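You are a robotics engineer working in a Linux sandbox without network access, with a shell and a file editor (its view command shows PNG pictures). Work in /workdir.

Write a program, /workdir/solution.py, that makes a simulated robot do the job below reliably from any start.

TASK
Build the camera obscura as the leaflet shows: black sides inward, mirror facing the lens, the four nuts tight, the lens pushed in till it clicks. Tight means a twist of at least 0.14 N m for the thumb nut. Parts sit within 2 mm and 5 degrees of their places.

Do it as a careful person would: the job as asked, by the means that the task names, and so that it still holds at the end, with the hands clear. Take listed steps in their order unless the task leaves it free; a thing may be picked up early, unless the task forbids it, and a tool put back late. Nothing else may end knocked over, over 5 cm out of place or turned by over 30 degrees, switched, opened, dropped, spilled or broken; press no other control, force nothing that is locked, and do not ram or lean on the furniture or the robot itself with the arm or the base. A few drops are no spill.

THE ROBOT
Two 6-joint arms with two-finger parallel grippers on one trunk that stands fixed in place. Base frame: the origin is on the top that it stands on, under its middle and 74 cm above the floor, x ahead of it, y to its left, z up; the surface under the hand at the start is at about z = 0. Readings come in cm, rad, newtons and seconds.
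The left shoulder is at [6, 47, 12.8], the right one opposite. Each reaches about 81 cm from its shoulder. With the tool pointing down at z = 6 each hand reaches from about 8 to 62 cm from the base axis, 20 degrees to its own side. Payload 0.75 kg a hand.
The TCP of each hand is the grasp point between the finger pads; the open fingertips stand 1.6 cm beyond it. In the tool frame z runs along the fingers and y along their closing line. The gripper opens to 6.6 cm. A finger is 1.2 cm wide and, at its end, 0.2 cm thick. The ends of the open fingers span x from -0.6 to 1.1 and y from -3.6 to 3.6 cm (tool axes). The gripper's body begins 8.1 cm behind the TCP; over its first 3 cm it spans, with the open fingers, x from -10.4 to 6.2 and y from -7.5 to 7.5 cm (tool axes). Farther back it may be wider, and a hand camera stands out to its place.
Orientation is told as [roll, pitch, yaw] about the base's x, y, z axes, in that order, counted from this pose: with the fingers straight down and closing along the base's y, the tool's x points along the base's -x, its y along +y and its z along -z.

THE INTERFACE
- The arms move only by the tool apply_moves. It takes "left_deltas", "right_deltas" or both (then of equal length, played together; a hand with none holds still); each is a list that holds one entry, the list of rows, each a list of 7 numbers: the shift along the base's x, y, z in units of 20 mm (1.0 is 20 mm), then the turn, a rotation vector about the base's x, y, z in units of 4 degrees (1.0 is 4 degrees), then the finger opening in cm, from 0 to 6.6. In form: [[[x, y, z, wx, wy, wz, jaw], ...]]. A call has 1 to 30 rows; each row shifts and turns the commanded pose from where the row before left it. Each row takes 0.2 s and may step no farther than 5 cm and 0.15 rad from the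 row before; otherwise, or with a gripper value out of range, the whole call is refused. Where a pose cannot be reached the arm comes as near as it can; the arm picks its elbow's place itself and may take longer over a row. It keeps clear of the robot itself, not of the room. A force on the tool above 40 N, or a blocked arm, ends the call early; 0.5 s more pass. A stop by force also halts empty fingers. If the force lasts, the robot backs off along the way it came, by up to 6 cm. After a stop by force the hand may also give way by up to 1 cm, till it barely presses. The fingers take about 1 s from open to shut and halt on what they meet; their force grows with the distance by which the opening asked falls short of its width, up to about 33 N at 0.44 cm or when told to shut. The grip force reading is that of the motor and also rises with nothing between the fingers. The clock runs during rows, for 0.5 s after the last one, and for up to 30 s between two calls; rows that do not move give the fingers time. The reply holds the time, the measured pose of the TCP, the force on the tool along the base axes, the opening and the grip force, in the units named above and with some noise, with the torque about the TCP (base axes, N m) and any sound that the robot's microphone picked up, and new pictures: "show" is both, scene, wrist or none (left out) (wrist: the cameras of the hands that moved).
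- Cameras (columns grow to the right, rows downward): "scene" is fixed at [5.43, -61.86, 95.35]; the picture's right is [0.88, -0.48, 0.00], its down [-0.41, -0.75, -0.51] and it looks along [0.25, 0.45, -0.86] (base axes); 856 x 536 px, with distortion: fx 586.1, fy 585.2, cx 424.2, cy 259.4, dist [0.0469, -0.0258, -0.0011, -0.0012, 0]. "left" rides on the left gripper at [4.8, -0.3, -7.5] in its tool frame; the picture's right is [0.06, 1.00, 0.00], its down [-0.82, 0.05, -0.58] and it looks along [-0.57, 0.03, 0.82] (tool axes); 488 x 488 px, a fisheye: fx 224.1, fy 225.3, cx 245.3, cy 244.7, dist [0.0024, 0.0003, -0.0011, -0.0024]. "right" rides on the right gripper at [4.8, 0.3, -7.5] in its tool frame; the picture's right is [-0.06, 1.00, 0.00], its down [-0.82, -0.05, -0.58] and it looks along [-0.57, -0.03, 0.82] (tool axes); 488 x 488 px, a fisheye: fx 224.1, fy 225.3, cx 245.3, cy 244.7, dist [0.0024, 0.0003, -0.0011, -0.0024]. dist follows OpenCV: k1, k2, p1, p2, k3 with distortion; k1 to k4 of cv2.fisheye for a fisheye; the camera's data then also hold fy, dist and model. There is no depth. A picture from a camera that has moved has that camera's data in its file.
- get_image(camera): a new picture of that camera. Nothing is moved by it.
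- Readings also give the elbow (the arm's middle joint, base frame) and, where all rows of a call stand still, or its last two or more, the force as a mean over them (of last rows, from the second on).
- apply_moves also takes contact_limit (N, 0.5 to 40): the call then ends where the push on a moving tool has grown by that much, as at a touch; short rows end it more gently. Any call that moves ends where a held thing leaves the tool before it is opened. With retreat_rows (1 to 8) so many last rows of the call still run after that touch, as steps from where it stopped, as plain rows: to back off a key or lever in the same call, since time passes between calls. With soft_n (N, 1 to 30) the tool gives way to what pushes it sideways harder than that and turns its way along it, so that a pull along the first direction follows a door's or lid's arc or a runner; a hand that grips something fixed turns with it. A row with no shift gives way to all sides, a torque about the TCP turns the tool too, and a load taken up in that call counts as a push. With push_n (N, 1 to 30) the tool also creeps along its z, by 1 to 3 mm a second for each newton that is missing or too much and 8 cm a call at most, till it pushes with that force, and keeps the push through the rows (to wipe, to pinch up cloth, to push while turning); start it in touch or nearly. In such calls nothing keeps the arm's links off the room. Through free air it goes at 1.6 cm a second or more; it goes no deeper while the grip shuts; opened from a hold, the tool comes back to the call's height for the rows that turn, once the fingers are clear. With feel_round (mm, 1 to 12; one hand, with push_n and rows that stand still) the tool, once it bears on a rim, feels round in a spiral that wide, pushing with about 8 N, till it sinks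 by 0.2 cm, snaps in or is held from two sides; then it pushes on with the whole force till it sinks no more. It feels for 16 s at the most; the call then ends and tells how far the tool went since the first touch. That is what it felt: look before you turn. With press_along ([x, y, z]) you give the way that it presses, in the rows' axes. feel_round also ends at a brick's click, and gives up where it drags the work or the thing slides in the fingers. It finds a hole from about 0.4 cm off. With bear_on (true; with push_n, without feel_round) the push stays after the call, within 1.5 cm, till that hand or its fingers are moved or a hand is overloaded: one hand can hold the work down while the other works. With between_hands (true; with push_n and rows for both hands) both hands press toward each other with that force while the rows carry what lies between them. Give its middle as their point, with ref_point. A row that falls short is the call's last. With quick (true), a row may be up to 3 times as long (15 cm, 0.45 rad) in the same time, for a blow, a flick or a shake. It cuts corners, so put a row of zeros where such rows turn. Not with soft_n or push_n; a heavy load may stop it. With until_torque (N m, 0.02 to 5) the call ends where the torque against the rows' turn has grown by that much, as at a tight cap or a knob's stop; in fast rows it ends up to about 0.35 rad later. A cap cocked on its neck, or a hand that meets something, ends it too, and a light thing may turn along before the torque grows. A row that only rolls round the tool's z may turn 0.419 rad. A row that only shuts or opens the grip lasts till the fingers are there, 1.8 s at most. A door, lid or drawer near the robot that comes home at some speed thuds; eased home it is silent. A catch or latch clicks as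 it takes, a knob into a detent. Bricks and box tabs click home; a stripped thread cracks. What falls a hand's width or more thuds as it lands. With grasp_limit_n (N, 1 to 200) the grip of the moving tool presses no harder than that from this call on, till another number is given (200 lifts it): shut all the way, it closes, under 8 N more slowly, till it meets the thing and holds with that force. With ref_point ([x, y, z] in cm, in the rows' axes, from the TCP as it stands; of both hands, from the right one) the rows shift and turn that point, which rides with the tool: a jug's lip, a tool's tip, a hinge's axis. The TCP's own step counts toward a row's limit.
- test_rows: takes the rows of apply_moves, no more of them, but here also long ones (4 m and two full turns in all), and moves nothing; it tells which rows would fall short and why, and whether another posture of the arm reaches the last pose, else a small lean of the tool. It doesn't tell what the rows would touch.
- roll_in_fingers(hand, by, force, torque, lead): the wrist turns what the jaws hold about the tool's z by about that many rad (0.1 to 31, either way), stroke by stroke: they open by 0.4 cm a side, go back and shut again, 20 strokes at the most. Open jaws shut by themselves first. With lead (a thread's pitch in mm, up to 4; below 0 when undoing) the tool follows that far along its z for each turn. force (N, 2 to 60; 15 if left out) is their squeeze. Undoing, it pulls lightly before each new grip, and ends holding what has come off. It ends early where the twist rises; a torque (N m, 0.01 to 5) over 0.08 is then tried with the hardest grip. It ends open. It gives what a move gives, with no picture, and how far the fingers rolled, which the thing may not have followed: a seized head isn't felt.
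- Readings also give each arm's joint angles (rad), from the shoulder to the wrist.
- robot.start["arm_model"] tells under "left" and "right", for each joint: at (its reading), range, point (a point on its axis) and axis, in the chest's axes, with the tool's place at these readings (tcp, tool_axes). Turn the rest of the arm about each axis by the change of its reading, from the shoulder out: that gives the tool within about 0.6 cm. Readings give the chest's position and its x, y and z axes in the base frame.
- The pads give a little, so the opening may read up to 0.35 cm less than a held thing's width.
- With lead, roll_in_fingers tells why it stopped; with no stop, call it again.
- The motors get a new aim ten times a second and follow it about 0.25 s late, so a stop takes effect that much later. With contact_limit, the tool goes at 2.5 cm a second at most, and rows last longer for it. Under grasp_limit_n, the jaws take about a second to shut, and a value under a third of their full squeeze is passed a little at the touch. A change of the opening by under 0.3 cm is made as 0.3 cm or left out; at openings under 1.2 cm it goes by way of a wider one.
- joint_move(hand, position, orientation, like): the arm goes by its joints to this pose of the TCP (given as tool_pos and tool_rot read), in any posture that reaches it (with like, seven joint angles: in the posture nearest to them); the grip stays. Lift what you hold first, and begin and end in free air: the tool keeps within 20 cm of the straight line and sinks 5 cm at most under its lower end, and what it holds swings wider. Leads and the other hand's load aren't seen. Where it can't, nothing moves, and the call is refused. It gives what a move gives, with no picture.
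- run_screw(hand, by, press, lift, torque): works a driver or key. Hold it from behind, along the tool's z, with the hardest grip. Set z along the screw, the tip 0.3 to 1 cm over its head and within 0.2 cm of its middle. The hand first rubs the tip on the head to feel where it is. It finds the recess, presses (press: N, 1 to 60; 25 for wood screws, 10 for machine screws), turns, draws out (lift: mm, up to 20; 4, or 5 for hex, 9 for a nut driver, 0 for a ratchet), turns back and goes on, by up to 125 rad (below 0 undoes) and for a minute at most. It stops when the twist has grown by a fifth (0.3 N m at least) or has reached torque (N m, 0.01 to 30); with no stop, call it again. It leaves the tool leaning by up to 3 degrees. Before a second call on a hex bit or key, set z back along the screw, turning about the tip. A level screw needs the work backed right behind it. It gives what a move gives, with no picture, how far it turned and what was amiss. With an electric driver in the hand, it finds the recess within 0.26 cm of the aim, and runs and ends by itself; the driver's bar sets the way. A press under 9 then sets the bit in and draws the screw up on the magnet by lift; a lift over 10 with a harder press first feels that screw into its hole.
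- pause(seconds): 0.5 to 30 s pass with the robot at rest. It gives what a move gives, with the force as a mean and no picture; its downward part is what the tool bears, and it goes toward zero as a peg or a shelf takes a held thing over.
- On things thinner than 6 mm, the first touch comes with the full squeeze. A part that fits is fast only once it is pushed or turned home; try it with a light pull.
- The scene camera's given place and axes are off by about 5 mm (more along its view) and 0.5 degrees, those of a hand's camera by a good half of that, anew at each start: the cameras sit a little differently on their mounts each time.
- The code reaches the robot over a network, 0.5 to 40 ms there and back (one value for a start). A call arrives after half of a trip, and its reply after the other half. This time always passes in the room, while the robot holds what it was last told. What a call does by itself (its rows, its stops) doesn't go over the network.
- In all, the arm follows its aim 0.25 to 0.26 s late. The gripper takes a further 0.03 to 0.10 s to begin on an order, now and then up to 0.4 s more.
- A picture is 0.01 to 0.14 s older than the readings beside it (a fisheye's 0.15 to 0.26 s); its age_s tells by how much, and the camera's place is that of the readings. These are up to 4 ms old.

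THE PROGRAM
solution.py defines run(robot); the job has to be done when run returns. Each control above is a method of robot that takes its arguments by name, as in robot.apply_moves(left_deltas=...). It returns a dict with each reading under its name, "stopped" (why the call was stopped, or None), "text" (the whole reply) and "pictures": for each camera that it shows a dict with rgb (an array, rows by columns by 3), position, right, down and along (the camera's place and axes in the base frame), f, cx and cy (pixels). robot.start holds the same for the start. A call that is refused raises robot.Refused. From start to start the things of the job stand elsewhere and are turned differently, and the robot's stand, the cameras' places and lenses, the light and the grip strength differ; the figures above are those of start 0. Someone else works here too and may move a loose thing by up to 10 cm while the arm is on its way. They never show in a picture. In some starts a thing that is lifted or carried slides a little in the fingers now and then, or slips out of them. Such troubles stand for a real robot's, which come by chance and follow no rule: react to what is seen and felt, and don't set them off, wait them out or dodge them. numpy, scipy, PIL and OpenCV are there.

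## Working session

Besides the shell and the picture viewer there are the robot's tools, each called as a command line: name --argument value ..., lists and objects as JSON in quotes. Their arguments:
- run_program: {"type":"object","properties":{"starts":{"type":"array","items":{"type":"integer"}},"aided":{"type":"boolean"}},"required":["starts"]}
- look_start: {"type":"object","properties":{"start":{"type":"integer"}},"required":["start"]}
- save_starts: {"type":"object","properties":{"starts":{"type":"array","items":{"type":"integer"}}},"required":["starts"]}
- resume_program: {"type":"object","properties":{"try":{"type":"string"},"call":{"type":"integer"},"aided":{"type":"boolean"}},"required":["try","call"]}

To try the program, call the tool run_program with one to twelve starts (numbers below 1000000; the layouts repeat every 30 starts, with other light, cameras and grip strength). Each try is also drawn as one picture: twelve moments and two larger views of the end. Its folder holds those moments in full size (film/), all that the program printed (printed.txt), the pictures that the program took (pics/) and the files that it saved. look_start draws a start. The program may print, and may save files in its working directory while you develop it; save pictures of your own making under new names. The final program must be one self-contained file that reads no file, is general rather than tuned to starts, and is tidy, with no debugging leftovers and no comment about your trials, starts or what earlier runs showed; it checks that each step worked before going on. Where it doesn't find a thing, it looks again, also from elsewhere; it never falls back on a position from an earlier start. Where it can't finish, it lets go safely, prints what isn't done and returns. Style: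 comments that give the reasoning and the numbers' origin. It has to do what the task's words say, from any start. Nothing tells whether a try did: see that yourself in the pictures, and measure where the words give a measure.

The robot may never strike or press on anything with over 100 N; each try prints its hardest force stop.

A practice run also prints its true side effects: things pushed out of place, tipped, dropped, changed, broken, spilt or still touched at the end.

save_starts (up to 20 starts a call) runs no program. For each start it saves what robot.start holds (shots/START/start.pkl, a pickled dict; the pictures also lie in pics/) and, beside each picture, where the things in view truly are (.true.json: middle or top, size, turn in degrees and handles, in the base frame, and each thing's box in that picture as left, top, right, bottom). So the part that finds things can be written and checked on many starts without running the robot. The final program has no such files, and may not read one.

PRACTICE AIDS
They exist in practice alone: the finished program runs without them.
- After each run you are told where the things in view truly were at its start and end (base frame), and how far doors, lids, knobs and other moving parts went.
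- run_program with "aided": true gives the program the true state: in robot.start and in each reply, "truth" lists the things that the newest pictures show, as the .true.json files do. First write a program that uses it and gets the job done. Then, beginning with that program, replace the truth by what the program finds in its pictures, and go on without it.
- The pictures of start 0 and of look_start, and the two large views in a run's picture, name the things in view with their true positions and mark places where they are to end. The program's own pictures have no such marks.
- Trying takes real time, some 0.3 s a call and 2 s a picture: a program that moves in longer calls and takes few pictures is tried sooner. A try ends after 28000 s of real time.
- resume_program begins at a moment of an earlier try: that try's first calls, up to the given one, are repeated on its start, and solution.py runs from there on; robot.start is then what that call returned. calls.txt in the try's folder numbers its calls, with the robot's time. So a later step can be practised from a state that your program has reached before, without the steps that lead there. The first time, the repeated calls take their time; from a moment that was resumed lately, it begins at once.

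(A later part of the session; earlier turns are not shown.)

run_program --starts '[3,6,8,13,22,24,28,5]'

```text
start 3: the program ran to its end; ended at 103 s after 23 calls; force stops 0; side effects: none; picture: runs/011_start3/film.png
truly, at the start (base frame, cm): camera base middle [18.8, -1.8, 5.5], turned -87.0 degrees; mirror block middle [19.6, -34.3, 3.1], turned -83.0 degrees; grooved post middle [35.3, 26.0, 4.0], turned -70.0 degrees; grooved post middle [15.1, 27.5, 4.0], turned 111.0 degrees; grooved post middle [40.4, 22.2, 4.0], turned 61.0 degrees; grooved post middle [8.1, 29.2, 4.0], turned -19.0 degrees; side panel middle [15.0, 16.2, 4.6], turned -57.0 degrees; side panel middle [25.0, 18.9, 4.6], turned -59.0 degrees; end panel middle [32.1, 33.5, 4.6], turned -93.0 degrees; lens board middle [21.3, 36.1, 4.6], turned -104.0 degrees; top plate middle [1.9, -16.2, 1.4], turned -72.0 degrees; frosted screen middle [30.0, -49.8, 0.7], turned -44.0 degrees; viewing hood middle [41.3, 0.1, 2.8], turned 3.0 degrees; thumb nut middle [36.3, 8.0, 0.6], turned 74.0 degrees; thumb nut middle [47.6, -18.1, 0.6], turned -162.0 degrees; thumb nut middle [40.3, -35.9, 0.6], turned 31.0 degrees
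truly, at the end (base frame, cm): camera base middle [18.8, -1.8, 5.5], turned -87.0 degrees; mirror block middle [19.6, -34.3, 3.1], turned -83.0 degrees; grooved post middle [35.3, 26.0, 4.0], turned -70.0 degrees; grooved post middle [15.1, 27.5, 4.0], turned 111.0 degrees; grooved post middle [40.4, 22.2, 4.0], turned 61.0 degrees; grooved post middle [8.1, 29.2, 4.0], turned -19.0 degrees; side panel middle [15.0, 16.2, 4.6], turned -57.0 degrees; side panel middle [25.0, 18.9, 4.6], turned -59.0 degrees; end panel middle [32.1, 33.5, 4.6], turned -93.0 degrees; lens board middle [21.3, 36.1, 4.6], turned -104.0 degrees; top plate middle [1.9, -16.2, 1.4], turned -72.0 degrees; frosted screen middle [30.0, -49.8, 0.7], turned -44.0 degrees; viewing hood middle [41.3, 0.1, 2.8], turned 3.0 degrees; thumb nut middle [36.3, 8.0, 0.6], turned 74.0 degrees; thumb nut middle [40.3, -35.9, 0.6], turned 31.0 degrees; thumb nut middle [35.1, -35.9, 0.6], turned 21.0 degrees
30
[survey] call 23 t=102 cpu=10

start 6: the program ran to its end; ended at 87 s after 22 calls; force stops 0; side effects: none; picture: runs/011_start6/film.png
truly, at the start (base frame, cm): camera base middle [21.1, 21.5, 5.5], turned 61.0 degrees; mirror block middle [25.4, -22.6, 3.1], turned -98.0 degrees; grooved post middle [37.7, 28.0, 4.0], turned -172.0 degrees; grooved post middle [43.0, 64.2, 4.0], turned -109.0 degrees; grooved post middle [39.7, 22.1, 4.0], turned -142.0 degrees; grooved post middle [30.7, 46.4, 4.0], turned 35.0 degrees; side panel middle [24.2, 42.5, 4.6], turned -98.0 degrees; side panel middle [35.5, 38.1, 4.6], turned -88.0 degrees; end panel middle [41.0, 51.7, 4.6], turned -68.0 degrees; lens board middle [27.5, 54.3, 4.6], turned -82.0 degrees; top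 plate middle [23.5, -5.3, 1.4], turned 91.0 degrees; frosted screen middle [41.3, -25.4, 0.7], turned -27.0 degrees; viewing hood middle [51.1, -11.7, 2.8], turned 92.0 degrees; thumb nut middle [50.3, 37.4, 0.6], turned 34.0 degrees; thumb nut middle [41.9, 12.0, 0.6], turned -132.0 degrees; thumb nut middle [50.0, 20.3, 0.6], turned 33.0 degrees
truly, at the end (base frame, cm): camera base middle [21.1, 21.5, 5.5], turned 61.0 degrees; mirror block middle [25.4, -22.6, 3.1], turned -98.0 degrees; grooved post middle [37.7, 28.0, 4.0], turned -172.0 degrees; grooved post middle [39.7, 22.1, 4.0], turned -142.0 degrees; grooved post middle [30.7, 46.4, 4.0], turned 35.0 degrees; side panel middle [24.2, 42.5, 4.6], turned -98.0 degrees; side panel middle [35.5, 38.1, 4.6], turned -88.0 degrees; end panel middle [41.0, 51.7, 4.6], turned -68.0 degrees; lens board middle [27.5, 54.3, 4.6], turned -82.0 degrees; top plate middle [23.5, -5.3, 1.4], turned 91.0 degrees; frosted screen middle [41.3, -25.4, 0.7], turned -27.0 degrees; viewing hood middle [51.1, -11.7, 2.8], turned 92.0 degrees; thumb nut middle [50.3, 37.4, 0.6], turned 34.0 degrees; thumb nut middle [41.9, 12.0, 0.6], turned -132.0 degrees; thumb nut middle [50.0, 20.3, 0.6], turned 33.0 degrees; thumb nut middle [46.3, 7.5, 0.6], turned 63.0 degrees
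29
[survey] call 22 t=87 cpu=10

start 8: the program ran to its end; ended at 89 s after 23 calls; force stops 0; side effects: none; picture: runs/011_start8/film.png
truly, at the start (base frame, cm): camera base middle [20.9, -7.0, 5.5], turned -89.0 degrees; mirror block middle [24.3, -50.5, 3.1], turned -44.0 degrees; grooved post middle [38.2, -25.3, 4.0], turned 147.0 degrees; grooved post middle [26.5, 38.6, 4.0], turned 88.0 degrees; grooved post middle [35.4, 23.4, 4.0], turned -157.0 degrees; grooved post middle [26.0, 12.8, 4.0], turned -96.0 degrees; side panel middle [17.9, 11.0, 4.6], turned -83.0 degrees; side panel middle [33.0, 0.9, 4.6], turned -76.0 degrees; end panel middle [28.9, 31.5, 4.6], turned -98.0 degrees; lens board middle [13.8, 26.0, 4.6], turned -56.0 degrees; top plate middle [22.2, -31.5, 1.4], turned -94.0 degrees; frosted screen middle [0.8, -24.5, 0.7], turned 11.0 degrees; viewing hood middle [40.6, -34.2, 2.8], turned -68.0 degrees; thumb nut middle [32.3, -12.2, 0.6], turned -135.0 degrees; thumb nut middle [31.4, -19.0, 0.6], turned 125.0 degrees; thumb nut middle [7.6, -14.3, 0.6], turned -79.0 degrees
truly, at the end (base frame, cm): camera base middle [20.9, -7.0, 5.5], turned -89.0 degrees; mirror block middle [24.3, -50.5, 3.1], turned -44.0 degrees; grooved post middle [38.2, -25.3, 4.0], turned 147.0 degrees; grooved post middle [26.5, 38.6, 4.0], turned 88.0 degrees; grooved post middle [35.4, 23.4, 4.0], turned -157.0 degrees; grooved post middle [26.0, 12.8, 4.0], turned -96.0 degrees; side panel middle [17.9, 11.0, 4.6], turned -83.0 degrees; side panel middle [33.0, 0.9, 4.6], turned -76.0 degrees; end panel middle [28.9, 31.5, 4.6], turned -98.0 degrees; lens board middle [13.8, 26.0, 4.6], turned -56.0 degrees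; top plate middle [22.2, -31.5, 1.4], turned -94.0 degrees; frosted screen middle [0.8, -24.5, 0.7], turned 11.0 degrees; viewing hood middle [40.6, -34.2, 2.8], turned -68.0 degrees; thumb nut middle [32.3, -12.2, 0.6], turned -135.0 degrees; thumb nut middle [31.4, -19.0, 0.6], turned 125.0 degrees; thumb nut middle [7.6, -14.3, 0.6], turned -79.0 degrees
30
[survey] call 23 t=89 cpu=10

start 13: the program crashed; ended at 89 s after 22 calls; force stops 0; side effects: none; picture: runs/011_start13/film.png
truly, at the start (base frame, cm): camera base middle [16.0, -11.1, 5.5], turned -6.0 degrees; mirror block middle [23.9, -50.3, 3.1], turned -64.0 degrees; grooved post middle [36.0, -4.0, 4.0], turned -18.0 degrees; grooved post middle [26.5, 20.8, 4.0], turned -115.0 degrees; grooved post middle [18.5, 25.7, 4.0], turned -41.0 degrees; grooved post middle [43.6, 16.3, 4.0], turned -134.0 degrees; side panel middle [20.3, 6.9, 4.6], turned -104.0 degrees; side panel middle [29.9, 6.5, 4.6], turned -64.0 degrees; end panel middle [25.8, 27.6, 4.6], turned -93.0 degrees; lens board middle [11.1, 25.2, 4.6], turned -94.0 degrees; top plate middle [24.4, -38.4, 1.4], turned 9.0 degrees; frosted screen middle [38.8, -57.5, 0.7], turned -40.0 degrees; viewing hood middle [45.3, -37.1, 2.8], turned -40.0 degrees; thumb nut middle [41.6, -18.4, 0.6], turned -87.0 degrees; thumb nut middle [32.4, -25.2, 0.6], turned 13.0 degrees; thumb nut middle [42.3, -4.5, 0.6], turned -127.0 degrees
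truly, at the end (base frame, cm): camera base middle [16.0, -11.1, 5.5], turned -6.0 degrees; mirror block middle [23.9, -50.3, 3.1], turned -64.0 degrees; grooved post middle [36.0, -4.0, 4.0], turned -18.0 degrees; grooved post middle [26.5, 20.8, 4.0], turned -115.0 degrees; grooved post middle [18.5, 25.7, 4.0], turned -41.0 degrees; grooved post middle [43.6, 16.3, 4.0], turned -134.0 degrees; side panel middle [20.3, 6.9, 4.6], turned -104.0 degrees; side panel middle [29.9, 6.5, 4.6], turned -64.0 degrees; end panel middle [25.8, 27.6, 4.6], turned -93.0 degrees; lens board middle [11.1, 25.2, 4.6], turned -94.0 degrees; top plate middle [24.4, -38.4, 1.4], turned 9.0 degrees; frosted screen middle [38.8, -57.5, 0.7], turned -40.0 degrees; viewing hood middle [45.3, -37.1, 2.8], turned -40.0 degrees; thumb nut middle [41.6, -18.4, 0.6], turned -87.0 degrees; thumb nut middle [32.4, -25.2, 0.6], turned 13.0 degrees; thumb nut middle [42.3, -4.5, 0.6], turned -127.0 degrees
Traceback (most recent call last):
  File "solution.py", line 7, in run
    job=Job(Counting(robot)); job.survey(); print(len(job.views)); save(job,'survey')
                              ~~~~~~~~~~^^
  File "/workdir/src/g_job.py", line 36, in survey
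    views.append(self.look_from(arm, q))
                 ~~~~~~~~~~~~~~^^^^^^^^
  File "/workdir/src/f_rig.py", line 186, in look_from
    self.travel(arm, q, still=2, show="wrist")
    ~~~~~~~~~~~^^^^^^^^^^^^^^^^^^^^^^^^^^^^^^^
  File "/workdir/src/f_rig.py", line 156, in travel
    if not self.follow({arm: self.route(arm, goal)}, **options):
                             ~~~~~~~~~~^^^^^^^^^^^
  File "/workdir/src/f_rig.py", line 153, in route
    raise Trouble("no clear way for the " + arm.name + " arm")
f_rig.Trouble: no clear way for the left arm

start 22: the program ran to its end; ended at 108 s after 24 calls; force stops 0; side effects: none; picture: runs/011_start22/film.png
truly, at the start (base frame, cm): camera base middle [15.9, 0.6, 5.5], turned 0.0 degrees; mirror block middle [13.9, -32.3, 3.1], turned -84.0 degrees; grooved post middle [45.7, 40.5, 4.0], turned 173.0 degrees; grooved post middle [30.2, 17.1, 4.0], turned 37.0 degrees; grooved post middle [25.5, 19.2, 4.0], turned -46.0 degrees; grooved post middle [33.5, 12.5, 4.0], turned -161.0 degrees; side panel middle [13.2, 25.8, 4.6], turned -92.0 degrees; side panel middle [27.1, 30.3, 4.6], turned -86.0 degrees; end panel middle [29.0, 42.5, 4.6], turned -100.0 degrees; lens board middle [-1.2, 31.2, 4.6], turned -108.0 degrees; top plate middle [12.8, -16.8, 1.4], turned -86.0 degrees; frosted screen middle [26.0, -14.5, 0.7], turned 113.0 degrees; viewing hood middle [43.0, -28.7, 2.8], turned 121.0 degrees; thumb nut middle [-4.9, 10.2, 0.6], turned 40.0 degrees; thumb nut middle [20.5, 15.3, 0.6], turned -112.0 degrees; thumb nut middle [-1.5, -10.5, 0.6], turned 83.0 degrees
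truly, at the end (base frame, cm): camera base middle [15.9, 0.6, 5.5], turned 0.0 degrees; mirror block middle [13.9, -32.3, 3.1], turned -84.0 degrees; grooved post middle [45.7, 40.5, 4.0], turned 173.0 degrees; grooved post middle [30.2, 17.1, 4.0], turned 37.0 degrees; grooved post middle [25.5, 19.2, 4.0], turned -46.0 degrees; grooved post middle [33.5, 12.5, 4.0], turned -161.0 degrees; side panel middle [13.2, 25.8, 4.6], turned -92.0 degrees; side panel middle [27.1, 30.3, 4.6], turned -86.0 degrees; lens board middle [-1.2, 31.2, 4.6], turned -108.0 degrees; top plate middle [12.8, -16.8, 1.4], turned -86.0 degrees; frosted screen middle [26.0, -14.5, 0.7], turned 113.0 degrees; viewing hood middle [43.0, -28.7, 2.8], turned 121.0 degrees; thumb nut middle [-4.9, 10.2, 0.6], turned 40.0 degrees; thumb nut middle [20.5, 15.3, 0.6], turned -112.0 degrees; thumb nut middle [-1.5, -10.5, 0.6], turned 83.0 degrees; thumb nut middle [31.7, 6.8, 0.6], turned -83.0 degrees
30
[survey] call 24 t=108 cpu=10

start 24: the program crashed; ended at 90 s after 22 calls; force stops 0; side effects: none; picture: runs/011_start24/film.png
truly, at the start (base frame, cm): camera base middle [17.8, -8.7, 5.5], turned -102.0 degrees; mirror block middle [27.6, -45.2, 3.1], turned -94.0 degrees; grooved post middle [26.8, 5.2, 4.0], turned 148.0 degrees; grooved post middle [36.1, -16.0, 4.0], turned 80.0 degrees; grooved post middle [13.9, 19.2, 4.0], turned -11.0 degrees; grooved post middle [35.9, 9.7, 4.0], turned -45.0 degrees; side panel middle [7.9, 9.7, 4.6], turned -60.0 degrees; side panel middle [18.5, 13.3, 4.6], turned -90.0 degrees; end panel middle [26.6, 17.8, 4.6], turned -88.0 degrees; lens board middle [6.7, 29.8, 4.6], turned -56.0 degrees; top plate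 middle [21.8, -31.9, 1.4], turned -165.0 degrees; frosted screen middle [-4.3, -29.0, 0.7], turned -68.0 degrees; viewing hood middle [22.8, -59.9, 2.8], turned -81.0 degrees; thumb nut middle [37.3, -22.9, 0.6], turned 71.0 degrees; thumb nut middle [-1.7, -21.6, 0.6], turned 85.0 degrees; thumb nut middle [30.9, -19.6, 0.6], turned -100.0 degrees
truly, at the end (base frame, cm): camera base middle [17.8, -8.7, 5.5], turned -102.0 degrees; mirror block middle [27.6, -45.2, 3.1], turned -94.0 degrees; grooved post middle [26.8, 5.2, 4.0], turned 148.0 degrees; grooved post middle [36.1, -16.0, 4.0], turned 80.0 degrees; grooved post middle [13.9, 19.2, 4.0], turned -11.0 degrees; grooved post middle [35.9, 9.7, 4.0], turned -45.0 degrees; side panel middle [7.9, 9.7, 4.6], turned -60.0 degrees; side panel middle [18.5, 13.3, 4.6], turned -90.0 degrees; end panel middle [26.6, 17.8, 4.6], turned -88.0 degrees; lens board middle [6.7, 29.8, 4.6], turned -56.0 degrees; top plate middle [21.8, -31.9, 1.4], turned -165.0 degrees; frosted screen middle [-4.3, -29.0, 0.7], turned -68.0 degrees; viewing hood middle [22.8, -59.9, 2.8], turned -81.0 degrees; thumb nut middle [3.1, -9.7, 0.6], turned 68.0 degrees; thumb nut middle [37.3, -22.9, 0.6], turned 71.0 degrees; thumb nut middle [-1.7, -21.6, 0.6], turned 85.0 degrees
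Traceback (most recent call last):
  File "solution.py", line 7, in run
    job=Job(Counting(robot)); job.survey(); print(len(job.views)); save(job,'survey')
                              ~~~~~~~~~~^^
  File "/workdir/src/g_job.py", line 36, in survey
    views.append(self.look_from(arm, q))
                 ~~~~~~~~~~~~~~^^^^^^^^
  File "/workdir/src/f_rig.py", line 186, in look_from
    self.travel(arm, q, still=2, show="wrist")
    ~~~~~~~~~~~^^^^^^^^^^^^^^^^^^^^^^^^^^^^^^^
  File "/workdir/src/f_rig.py", line 156, in travel
    if not self.follow({arm: self.route(arm, goal)}, **options):
                             ~~~~~~~~~~^^^^^^^^^^^
  File "/workdir/src/f_rig.py", line 153, in route
    raise Trouble("no clear way for the " + arm.name + " arm")
f_rig.Trouble: no clear way for the left arm

start 28: the program ran to its end; ended at 90 s after 23 calls; force stops 0; side effects: none; picture: runs/011_start28/film.png
truly, at the start (base frame, cm): camera base middle [42.3, 1.7, 5.5], turned 81.0 degrees; mirror block middle [20.8, -34.3, 3.1], turned -97.0 degrees; grooved post middle [22.3, 6.0, 4.0], turned -113.0 degrees; grooved post middle [37.3, 20.1, 4.0], turned 27.0 degrees; grooved post middle [62.6, 21.7, 4.0], turned 112.0 degrees; grooved post middle [50.3, 47.7, 4.0], turned 94.0 degrees; side panel middle [11.3, 15.1, 4.6], turned -74.0 degrees; side panel middle [29.1, 28.9, 4.6], turned -58.0 degrees; end panel middle [37.7, 44.6, 4.6], turned -59.0 degrees; lens board middle [15.7, 33.8, 4.6], turned -114.0 degrees; top plate middle [21.7, -18.5, 1.4], turned -130.0 degrees; frosted screen middle [36.4, -45.0, 0.7], turned -78.0 degrees; viewing hood middle [37.8, -25.1, 2.8], turned -1.0 degrees; thumb nut middle [16.6, 5.1, 0.6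], turned 11.0 degrees; thumb nut middle [43.2, 15.8, 0.6], turned -148.0 degrees; thumb nut middle [25.7, -3.8, 0.6], turned -79.0 degrees
truly, at the end (base frame, cm): camera base middle [42.3, 1.7, 5.5], turned 81.0 degrees; mirror block middle [20.8, -34.3, 3.1], turned -97.0 degrees; grooved post middle [22.3, 6.0, 4.0], turned -113.0 degrees; grooved post middle [37.3, 20.1, 4.0], turned 27.0 degrees; grooved post middle [62.6, 21.7, 4.0], turned 112.0 degrees; grooved post middle [50.3, 47.7, 4.0], turned 94.0 degrees; side panel middle [11.3, 15.1, 4.6], turned -74.0 degrees; side panel middle [29.1, 28.9, 4.6], turned -58.0 degrees; end panel middle [37.7, 44.6, 4.6], turned -59.0 degrees; lens board middle [15.7, 33.8, 4.6], turned -114.0 degrees; top plate middle [21.7, -18.5, 1.4], turned -130.0 degrees; frosted screen middle [36.4, -45.0, 0.7], turned -78.0 degrees; viewing hood middle [37.8, -25.1, 2.8], turned -1.0 degrees; thumb nut middle [16.6, 5.1, 0.6], turned 11.0 degrees; thumb nut middle [43.2, 15.8, 0.6], turned -148.0 degrees; thumb nut middle [25.7, -3.8, 0.6], turned -79.0 degrees
30
[survey] call 23 t=90 cpu=10

start 5: the program ran to its end; ended at 86 s after 22 calls; force stops 0; side effects: none; picture: runs/011_start5/film.png
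truly, at the start (base frame, cm): camera base middle [29.6, 13.7, 5.5], turned -87.0 degrees; mirror block middle [14.7, -25.6, 3.1], turned -61.0 degrees; grooved post middle [17.1, 10.6, 4.0], turned -107.0 degrees; grooved post middle [52.3, 33.6, 4.0], turned 150.0 degrees; grooved post middle [21.7, 51.6, 4.0], turned -136.0 degrees; grooved post middle [7.0, 29.9, 1.1], turned -148.0 degrees; side panel middle [14.7, 27.4, 4.6], turned -108.0 degrees; side panel middle [39.1, 31.6, 4.6], turned -78.0 degrees; end panel middle [29.7, 34.1, 4.6], turned -109.0 degrees; lens board middle [24.7, 44.4, 4.6], turned -99.0 degrees; top plate middle [26.2, -12.7, 1.4], turned -11.0 degrees; frosted screen middle [42.3, -24.1, 0.7], turned 179.0 degrees; viewing hood middle [67.5, -24.9, 2.8], turned -65.0 degrees; thumb nut middle [47.2, 21.6, 0.6], turned 15.0 degrees; thumb nut middle [50.1, -4.1, 0.6], turned 56.0 degrees; thumb nut middle [61.0, 38.7, 0.6], turned -28.0 degrees
truly, at the end (base frame, cm): camera base middle [29.6, 13.7, 5.5], turned -87.0 degrees; mirror block middle [14.7, -25.6, 3.1], turned -61.0 degrees; grooved post middle [17.1, 10.6, 4.0], turned -107.0 degrees; grooved post middle [52.3, 33.6, 4.0], turned 150.0 degrees; grooved post middle [21.7, 51.6, 4.0], turned -136.0 degrees; grooved post middle [7.0, 29.9, 1.1], turned -148.0 degrees; side panel middle [14.7, 27.4, 4.6], turned -108.0 degrees; side panel middle [39.1, 31.6, 4.6], turned -78.0 degrees; end panel middle [29.7, 34.1, 4.6], turned -109.0 degrees; lens board middle [24.7, 44.4, 4.6], turned -99.0 degrees; top plate middle [26.2, -12.7, 1.4], turned -11.0 degrees; frosted screen middle [42.3, -24.1, 0.7], turned 179.0 degrees; viewing hood middle [67.5, -24.9, 2.8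], turned -65.0 degrees; thumb nut middle [47.2, 21.6, 0.6], turned 15.0 degrees; thumb nut middle [50.1, -4.1, 0.6], turned 56.0 degrees; thumb nut middle [61.0, 38.7, 0.6], turned -28.0 degrees
30
[survey] call 22 t=86 cpu=10
```

```bash
cd /workdir; ls; wc -l src/*.py dev/*.py
```

```text
dev
pics
runs
shots
solution.py
src
start0
   78 src/a_geo.py
   95 src/b_arm.py
  204 src/c_shapes.py
  205 src/d_vision.py
  195 src/e_find.py
  190 src/f_rig.py
   37 src/g_job.py
   50 dev/arm0.py
   60 dev/cal.py
   40 dev/dv.py
   21 dev/fake.py
   22 dev/harness.py
   11 dev/mont.py
   28 dev/parts.py
   12 dev/plot.py
   14 dev/t1.py
   16 dev/t10.py
    7 dev/t11.py
   12 dev/t12.py
   18 dev/t13.py
   28 dev/t2.py
   10 dev/t3.py
   10 dev/t4.py
   15 dev/t5.py
   51 dev/t6.py
   27 dev/t7.py
   32 dev/t8.py
   15 dev/t9.py
   18 dev/tab.py
   31 dev/u.py
  188 dev/vis.py
 1740 total
```

```bash
cd /workdir; cat src/a_geo.py src/b_arm.py src/c_shapes.py
```

```text
import functools
import itertools

import cv2
import numpy as np
from scipy.spatial.transform import Rotation

# ---------------------------------------------------------------- frames (cm, rad)

EYE = np.eye(4)
DEG = np.pi / 180


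def frame(place=(0, 0, 0), axes=EYE[:3, :3]):
    T = EYE.copy()
    T[:3, :3], T[:3, 3] = axes, place
    return T


def turn(vector):
    return cv2.Rodrigues(np.array(vector, float))[0]


def twist(six):
    """A shift and a rotation vector as a frame."""
    return frame(six[:3], turn(six[3:]))


def untwist(T):
    return np.r_[T[:3, 3], Rotation.from_matrix(T[:3, :3]).as_rotvec()]


def shift(x=0., y=0., z=0.):
    return frame((x, y, z))


def about(axis, angle):
    c, s, T = np.cos(angle), np.sin(angle), EYE.copy()
    i, j = (axis + 1) % 3, (axis + 2) % 3
    T[i, i], T[i, j], T[j, i], T[j, j] = c, -s, s, c
    return T


def flat(x, y, yaw, z=0.):
    return shift(x, y, z) @ about(2, yaw)


def yaw_of(T):
    return np.arctan2(T[1, 0], T[0, 0])


def inv(T):
    return frame(-T[:3, 3] @ T[:3, :3], T[:3, :3].T)


def at(T, points):
    return np.asarray(points, float) @ T[:3, :3].T + T[:3, 3]


def norm(v):
    return np.sqrt(np.square(v).sum(-1))


def unit(v):
    return v / (norm(v)[..., None] + 1e-12)


def wrap(angle):
    return (angle + np.pi) % (2 * np.pi) - np.pi


def offset(A, B):
    """The shift and the turn, along the base's axes, that lead from frame A to frame B."""
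    return np.r_[B[:3, 3] - A[:3, 3], untwist(B @ inv(A))[3:]]


def moved(T, six):
    return frame(T[:3, 3] + six[:3], turn(six[3:]) @ T[:3, :3])
from a_geo import *

# ---------------------------------------------------------------- arms

DOWN = about(1, np.pi)  # the tool's axes where its orientation reads zero
OPEN = 6.6
# Link lengths and joint ranges as in robot.start["arm_model"], without its locked third joint.
ELBOW_OUT, UPPER_ARM, FOREARM, HAND = 5.95, 30., 30., 19.98
LOW = np.array([-3.05, -1.81, .03, -3.05, -1.83, -3.05])
HIGH = np.array([3.05, 1.22, 3.10, 3.05, 2.19, 3.05])
# How far a motor's aim has to lead its joint before friction lets go (rad).
STICK = np.array([3, 15, 5, 3, 3, 3]) * 1e-3
# The true tool differs from the read one by an offset of each joint, a sag of five joints per
# N m of weight, a shift and tilt of the shoulder, and a shift and turn of the tool. These are
# the expected sizes of those 22 numbers; their values are measured anew with the cameras.
ERROR_SIZE = np.r_[np.array([1, 1.2, 1.5, 3, 3, 3, .1, .3, .8, .8, .8]) * DEG,
                   .6, .3, .6, .3 * DEG, .3 * DEG, .15, .1, .3, [.25 * DEG] * 3]


def links(q):
    """Frames of the upper arm, forearm and tool, seen from the shoulder."""
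    upper = about(2, q[0]) @ about(1, q[1])
    fore = upper @ shift(ELBOW_OUT, 0, UPPER_ARM) @ about(1, q[2])
    wrist = fore @ shift(z=FOREARM) @ about(2, q[3]) @ about(1, q[4]) @ about(2, q[5])
    return upper, fore, wrist @ shift(z=HAND)


def joint_angles(T):
    """The elbow-up inverse of links(); None beyond reach."""
    wrist = T[:3, 3] - HAND * T[:3, 2]
    upper, kink = np.hypot(ELBOW_OUT, UPPER_ARM), np.arctan2(ELBOW_OUT, UPPER_ARM)
    cosine = (wrist @ wrist - upper ** 2 - FOREARM ** 2) / (2 * upper * FOREARM)
    if abs(cosine) >= 1:
        return None
    bend, waist = np.arccos(cosine), np.arctan2(wrist[1], wrist[0])
    pitch = (np.arctan2(np.hypot(*wrist[:2]), wrist[2]) - kink
             - np.arctan2(FOREARM * np.sin(bend), upper + FOREARM * cosine))
    M = (about(2, waist) @ about(1, pitch + bend + kink)).T @ T
    return np.array([waist, pitch, bend + kink, np.arctan2(M[1, 2], M[0, 2]),
                     np.arccos(np.clip(M[2, 2], -1, 1)), np.arctan2(M[2, 1], -M[2, 0])])


def weight_torques(q):
    """About what the links' weight (some 0.8 kg each) twists the joints with, in N m."""
    upper, fore, tool = links(q)
    elbow, wrist = fore[:3, 3], at(fore, (0, 0, FOREARM))
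    middles = np.array([.7 * elbow, (elbow + wrist) / 2, at(tool, (-1, 0, 8 - HAND))])
    hinges = [(0, 0 * elbow, upper[:3, 1]), (1, elbow, fore[:3, 1]), (2, wrist, fore[:3, 2]),
              (2, wrist, (fore @ about(2, q[3]))[:3, 1]), (2, wrist, tool[:3, 2])]
    levers = [((middles[first:] - point).sum(0), axis) for first, point, axis in hinges]
    return .08 * np.array([lever[0] * axis[1] - lever[1] * axis[0] for lever, axis in levers])


class Arm:
    """One arm: its readings, what they truly mean, and where its motors are aimed."""

    def __init__(self, name, start):
        self.name, self.side = name, 1 if name == "left" else -1
        self.shoulder = np.add(start["chest position"], start["arm_model"][name]["point"][1])
        self.error = np.zeros(len(ERROR_SIZE))
        self.note(start)
        self.aim, self.jaw, self.load = self.q, OPEN, None
        picture = start["pictures"][name]
        axes = np.stack([picture[key] for key in ("right", "down", "along")], 1)
        self.mount = twist(untwist(inv(self.as_read(self.q)) @ frame(picture["position"], axes)))

    def note(self, reply):
        axes = Rotation.from_euler("xyz", reply[self.name + "_tool_rot"]).as_matrix()
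        q = joint_angles(frame(reply[self.name + "_tool_pos"] - self.shoulder, axes) @ DOWN)
        self.q, self.gap = self.q if q is None else q, reply[self.name + "_finger_gap"]

    def as_read(self, q):
        return shift(*self.shoulder) @ links(q)[2]

    def stand(self, error):
        return frame(self.shoulder + error[11:14], turn([*error[14:16], 0]))

    def pose(self, q=None, error=None):
        """Where the tool truly is at these readings."""
        q, error = self.q if q is None else q, self.error if error is None else error
        bent = q + error[:6] + np.r_[0, error[6:11] * weight_torques(q)]
        return self.stand(error) @ links(bent)[2] @ twist(error[16:])

    def angles(self, T):
        """The readings at which the tool is truly at T; None beyond reach."""
        q = joint_angles(inv(self.stand(self.error)) @ T @ inv(twist(self.error[16:])))
        if q is None:
            return None
        q = q - self.error[:6]
        return q - np.r_[0, self.error[6:11] * weight_torques(q)]

    def rows(self, aims):
        """Rows for apply_moves that take the motors' aim through these joint angles."""
        poses = [self.as_read(q) for q in (self.aim, *aims)]
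        return [[*(offset(a, b) / np.repeat([2, 4 * DEG], 3)).tolist(), self.jaw] for a, b in zip(poses, poses[1:])]
from b_arm import *

# ---------------------------------------------------------------- shapes

TABLE, WOOD, BRASS, BLACK, PALE, HOLE, ANY = range(7)
# Each stuff's usual colour as a share of the table's; ANY (the mirror, glass) may show anything.
TINT = np.array([[1, 1, 1], [.62, .42, .36], [.75, .6, .25], [.2, .21, .25], [.95, 1, 1.15], [.15, .1, .08], [0, 0, 0]])
# A solid is drawn out along one axis; its outline is given in the two that follow (y, z for x).
ALONG = {"x": np.eye(3)[:, [1, 2, 0]], "y": np.eye(3)[:, [2, 0, 1]], "z": np.eye(3)}


def following(points):
    return np.roll(points, -1, 0)


class Prism:
    """A convex outline drawn out from low to high; face is (direction, stuff) for one odd face."""

    def __init__(self, outline, low, high, stuff, axis="z", face=None, top=None):
        axes, count = ALONG[axis], len(outline)
        below = np.c_[outline, np.full(count, low)] @ axes.T
        above = np.c_[top or outline, np.full(count, high)] @ axes.T
        sides = unit(np.cross(following(below) - below, above - below))
        sides *= np.sign(sides[0] @ (below[0] - below.mean(0)))
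        self.normals = np.vstack([sides, -axes[:, 2], axes[:, 2]])
        self.levels = np.r_[(sides * below).sum(1), -low, high]
        self.stuff = np.full(count + 2, stuff)
        if face:
            self.stuff[np.argmax(self.normals @ face[0])] = face[1]
        self.lines = np.stack([np.vstack([below, above, below]), np.vstack([following(below), following(above), above])], 1)

    def hit(self, eye, rays):
        slope = self.normals @ rays.T
        reach = (self.levels - self.normals @ eye)[:, None] / np.where(np.abs(slope) < 1e-9, 1e-9, slope)
        enter = np.where(slope < 0, reach, -np.inf)
        face, near = enter.argmax(0), enter.max(0)
        met = (near > 0) & (near < np.where(slope < 0, np.inf, reach).min(0))
        return np.where(met, near, np.inf), self.normals[face], self.stuff[face]

    def distance(self, points):
        return (self.normals @ points.T - self.levels[:, None]).max(0)

    def outline(self, eye):
        return self.lines


class Rod:
    """A cylinder."""

    def __init__(self, middle, radius, low, high, stuff, axis="z"):
        self.axes, self.middle, self.stuff = ALONG[axis], np.array([*middle, 0.]), stuff
        self.radius, self.low, self.high = radius, low, high
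        angles = np.arange(24) * np.pi / 12
        rings = [self.point(angles, level) for level in (low, high)]
        self.lines = np.stack([np.vstack(rings), np.vstack([following(ring) for ring in rings])], 1)

    def point(self, angles, level):
        local = np.c_[self.radius * np.cos(angles), self.radius * np.sin(angles), np.full(len(angles), level)]
        return (local + self.middle) @ self.axes.T

    def hit(self, eye, rays):
        eye, rays = eye @ self.axes - self.middle, rays @ self.axes
        a, b = np.square(rays[:, :2]).sum(1) + 1e-12, rays[:, :2] @ eye[:2]
        square = b * b - a * (eye[:2] @ eye[:2] - self.radius ** 2)
        root = np.sqrt(np.maximum(square, 0))
        ends = np.array([[self.low - eye[2]], [self.high - eye[2]]]) / np.where(np.abs(rays[:, 2]) < 1e-9, 1e-9, rays[:, 2])
        side, near = (-b - root) / a, np.maximum((-b - root) / a, ends.min(0))
        met = (square > 0) & (near > 0) & (near < np.minimum((root - b) / a, ends.max(0)))
        normals = np.where((side >= near)[:, None], (eye + near[:, None] * rays) * [1, 1, 0] / self.radius,
                           -np.sign(rays) * [0, 0, 1])
        return np.where(met, near, np.inf), normals @ self.axes.T, np.full(len(rays), self.stuff)

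    def distance(self, points):
        points = points @ self.axes - self.middle
        return np.maximum(norm(points[:, :2]) - self.radius, np.maximum(self.low - points[:, 2], points[:, 2] - self.high))

    def outline(self, eye):
        x, y, _ = eye @ self.axes - self.middle
        if np.hypot(x, y) < 1.2 * self.radius:
            return self.lines
        grazing = np.arctan2(y, x) + np.array([1, -1]) * np.arccos(self.radius / np.hypot(x, y))
        return np.vstack([self.lines, np.stack([self.point(grazing, self.low), self.point(grazing, self.high)], 1)])


def spread(lines, lengths, step):
    """Points along these lines, one for each step of the given lengths, and the lines' directions there."""
    ends = np.cumsum(lengths)
    places = np.arange(step / 2, ends[-1], step)
    which = np.searchsorted(ends, places)
    way = lines[which, 1] - lines[which, 0]
    return lines[which, 1] - way * ((ends[which] - places) / lengths[which])[:, None], unit(way)


class Shape:
    def __init__(self, *solids):
        self.solids = solids
        lines = np.vstack([solid.lines for solid in solids])
        self.low, self.high = lines.min((0, 1)), lines.max((0, 1))
        self.middle = (self.low + self.high) / 2
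        self.radius = norm(lines - self.middle).max()
        self.skin = spread(lines, norm(lines[:, 1] - lines[:, 0]), max(.4, self.radius / 20))[0]

    def distance(self, points):
        """At most the points' distance from the shape; below zero inside it."""
        return np.min([solid.distance(points) for solid in self.solids], 0)


class Thing:
    def __init__(self, shape, T, name=""):
        self.shape, self.T, self.name = shape, T, name

    @property
    def middle(self):
        return at(self.T, self.shape.middle)


def corners(x, y):
    x, y = [(-a, a) if np.isscalar(a) else a for a in (x, y)]
    return [(x[0], y[0]), (x[1], y[0]), (x[1], y[1]), (x[0], y[1])]


def box(x, y, z, stuff, **more):
    """x and y are spans, or half widths about zero."""
    return Prism(corners(x, y), *z, stuff, **more)


def fence(x, inner, outer, z, stuff):
    """Four walls round a square whose middle is at this x."""
    return [box((x - outer, x + outer), y, z, stuff) for y in ((-outer, -inner), (inner, outer))] + \
           [box((x + a, x + b), inner, z, stuff) for a, b in ((-outer, -inner), (inner, outer))]


def panel(half):
    return box(half, .2, (0, PANEL_HEIGHT), WOOD, face=((0, 1, 0), BLACK))


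# The kit's parts, measured in close pictures. Each has z = 0 at its underside. The base's -x is the lens end.
RODS = [(7.2, 4.3), (7.2, -4.3), (-7.2, -4.3), (-7.2, 4.3)]
FLOOR, POCKET, ROD_TOP, PANEL_HEIGHT, WINDOW, KNOB = 1.6, 1.2, 11., 7.6, 2., -3.65
BASE = Shape(box(9.5, 6.4, (0, 1.15), WOOD), box(9.22, 6.1, (1.15, FLOOR), WOOD), box(6, 4, (FLOOR, FLOOR + .01), BLACK),
             *fence(WINDOW, 2.78, 3.06, (FLOOR, 2), BRASS), *[Rod(place, .21, FLOOR, ROD_TOP, BRASS) for place in RODS])
MIRROR = Shape(Prism([(0, -2.7), (0, 2.7), (6.2, 2.7), (.9, -2.7)], -2.7, 2.7, BLACK, "y", ((-1, 0, 1), ANY)))
POST = Shape(*[box(x, y, (0, 8), WOOD) for x, y in (  # grooved on its +x and +y faces
    ((-1.1, .6), (-1.1, .6)), ((.6, 1.1), (-1.1, -.25)), ((-1.1, -.25), (.6, 1.1)), ((.6, 1.1), (.25, 1.1)), ((.25, .6), (.6, 1.1)))],
    Rod((0, 0), .3, -.005, 8.005, HOLE))
SIDE, END = Shape(panel(6.55)), Shape(panel(3.65))
BOARD = Shape(panel(3.65), Rod((3.8, 0), 1.9, -1.2, -.2, BRASS, "y"), Rod((3.8, 0), 1.55, -1.205, .205, ANY, "y"))
PLATE = Shape(*[box(x, y, (0, .8), WOOD) for x, y in (
    ((-8.3, -.6), 5.4), ((4.6, 8.3), 5.4), ((-.6, 4.6), (2.6, 5.4)), ((-.6, 4.6), (-5.4, -2.6)))],
    *fence(WINDOW, 2.98, 3.23, (.8, 1.32), BRASS), Rod((KNOB, 0), .76, 1.4, 2.75, BRASS),
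    *[Rod(place, .3, .75, .805, HOLE) for place in RODS])
NUT = Shape(Rod((0, 0), 1, 0, 1.2, BRASS), Rod((0, 0), .23, 1.1, 1.205, HOLE))
SCREEN = Shape(*fence(0, 2.5, 2.9, (0, 1.4), WOOD), box(2.5, 2.5, (0, .8), PALE))
HOOD = Shape(box((-3.6, -3.33), 3.6, (0, 5.5), BLACK), box((3.33, 3.6), 3.33, (0, 2.15), BLACK),
             *[Prism([(0, -3.33), (0, 3.6), (2, 3.6), (5.5, -1.3), (5.5, -3.33)], *y, BLACK, "y") for y in ((-3.6, -3.33), (3.33, 3.6))])
STAND = Shape(box(3, 3, (0, .75), WOOD), *[box(3, y, (.75, 1.8), WOOD) for y in ((.26, 1.16), (-1.16, -.26))])

# The robot, as far as it hides things or could touch them.
TIP = 1.7  # how far the fingers end beyond the TCP
RAIL = box((-4, 3), 8, (-11, -7.9), ANY)  # what the hand's own camera sees of the palm
PALM = Shape(box((-10.4, 6.2), 7.5, (-12, -8.1), ANY), box((3.6, 6), 1.6, (-8.1, -7), ANY), box((-8, 5), 5, (-24, -12), ANY))
LINKS = Shape(box((-3.5, 4), 5.5, (-4, UPPER_ARM + 4), ANY)), Shape(box(4, 4.5, (-4, FOREARM + 3), ANY))
ARM_FOOT = Shape(Rod((0, 0), 11.3, 0, 2, ANY), Rod((0, 0), 7.5, 2, 16, ANY), box((-17, 0), 5, (0, 8), ANY))
MAST = Shape(Rod((0, 0), 5.3, 0, 5, ANY), Rod((-1, 0), 3.3, 5, 45, ANY))


def fingers(gap):
    """The two tapered blades, and the thicker roots behind them."""
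    blades, roots = [], []
    for side in (1, -1):
        def section(x, y):
            return corners(x, side * (gap / 2 + np.array(y)))
        blades.append(Prism(section((-2.36, 1.94), (.585, 2.73)), -4.3, TIP, BLACK, top=section((-.23, .76), (0, .18))))
        roots.append(Prism(section((-2.5, 3.45), (.2, 2.9)), -8.2, -4.3, ANY, top=section((-2.5, 3.3), (.2, 2.8))))
    return blades, roots


@functools.cache
def finger_shape(gap):
    return Shape(*sum(fingers(gap), []))


def hand_parts(tool, gap):
    return [Thing(finger_shape(round(gap, 1)), tool, "fingers"), Thing(PALM, tool, "palm")]


def arm_parts(arm, q):
    return [Thing(shape, shift(*arm.shoulder) @ T, "arm") for shape, T in zip(LINKS, links(q))]


def clearance(movers, obstacles, far=4.):
    """About the least distance between two sets of things, as far as it is under far."""
    for mover, obstacle in itertools.product(movers, obstacles):
        if norm(mover.middle - obstacle.middle) < mover.shape.radius + obstacle.shape.radius + far:
            for a, b in ((mover, obstacle), (obstacle, mover)):
                points = at(inv(a.T) @ b.T, b.shape.skin)
                near = points[((points > a.shape.low - far) & (points < a.shape.high + far)).all(1)]
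                if len(near):
                    far = min(far, a.shape.distance(near).min())
    return far


def lowest(thing):
    return at(thing.T, thing.shape.skin)[:, 2].min()
```

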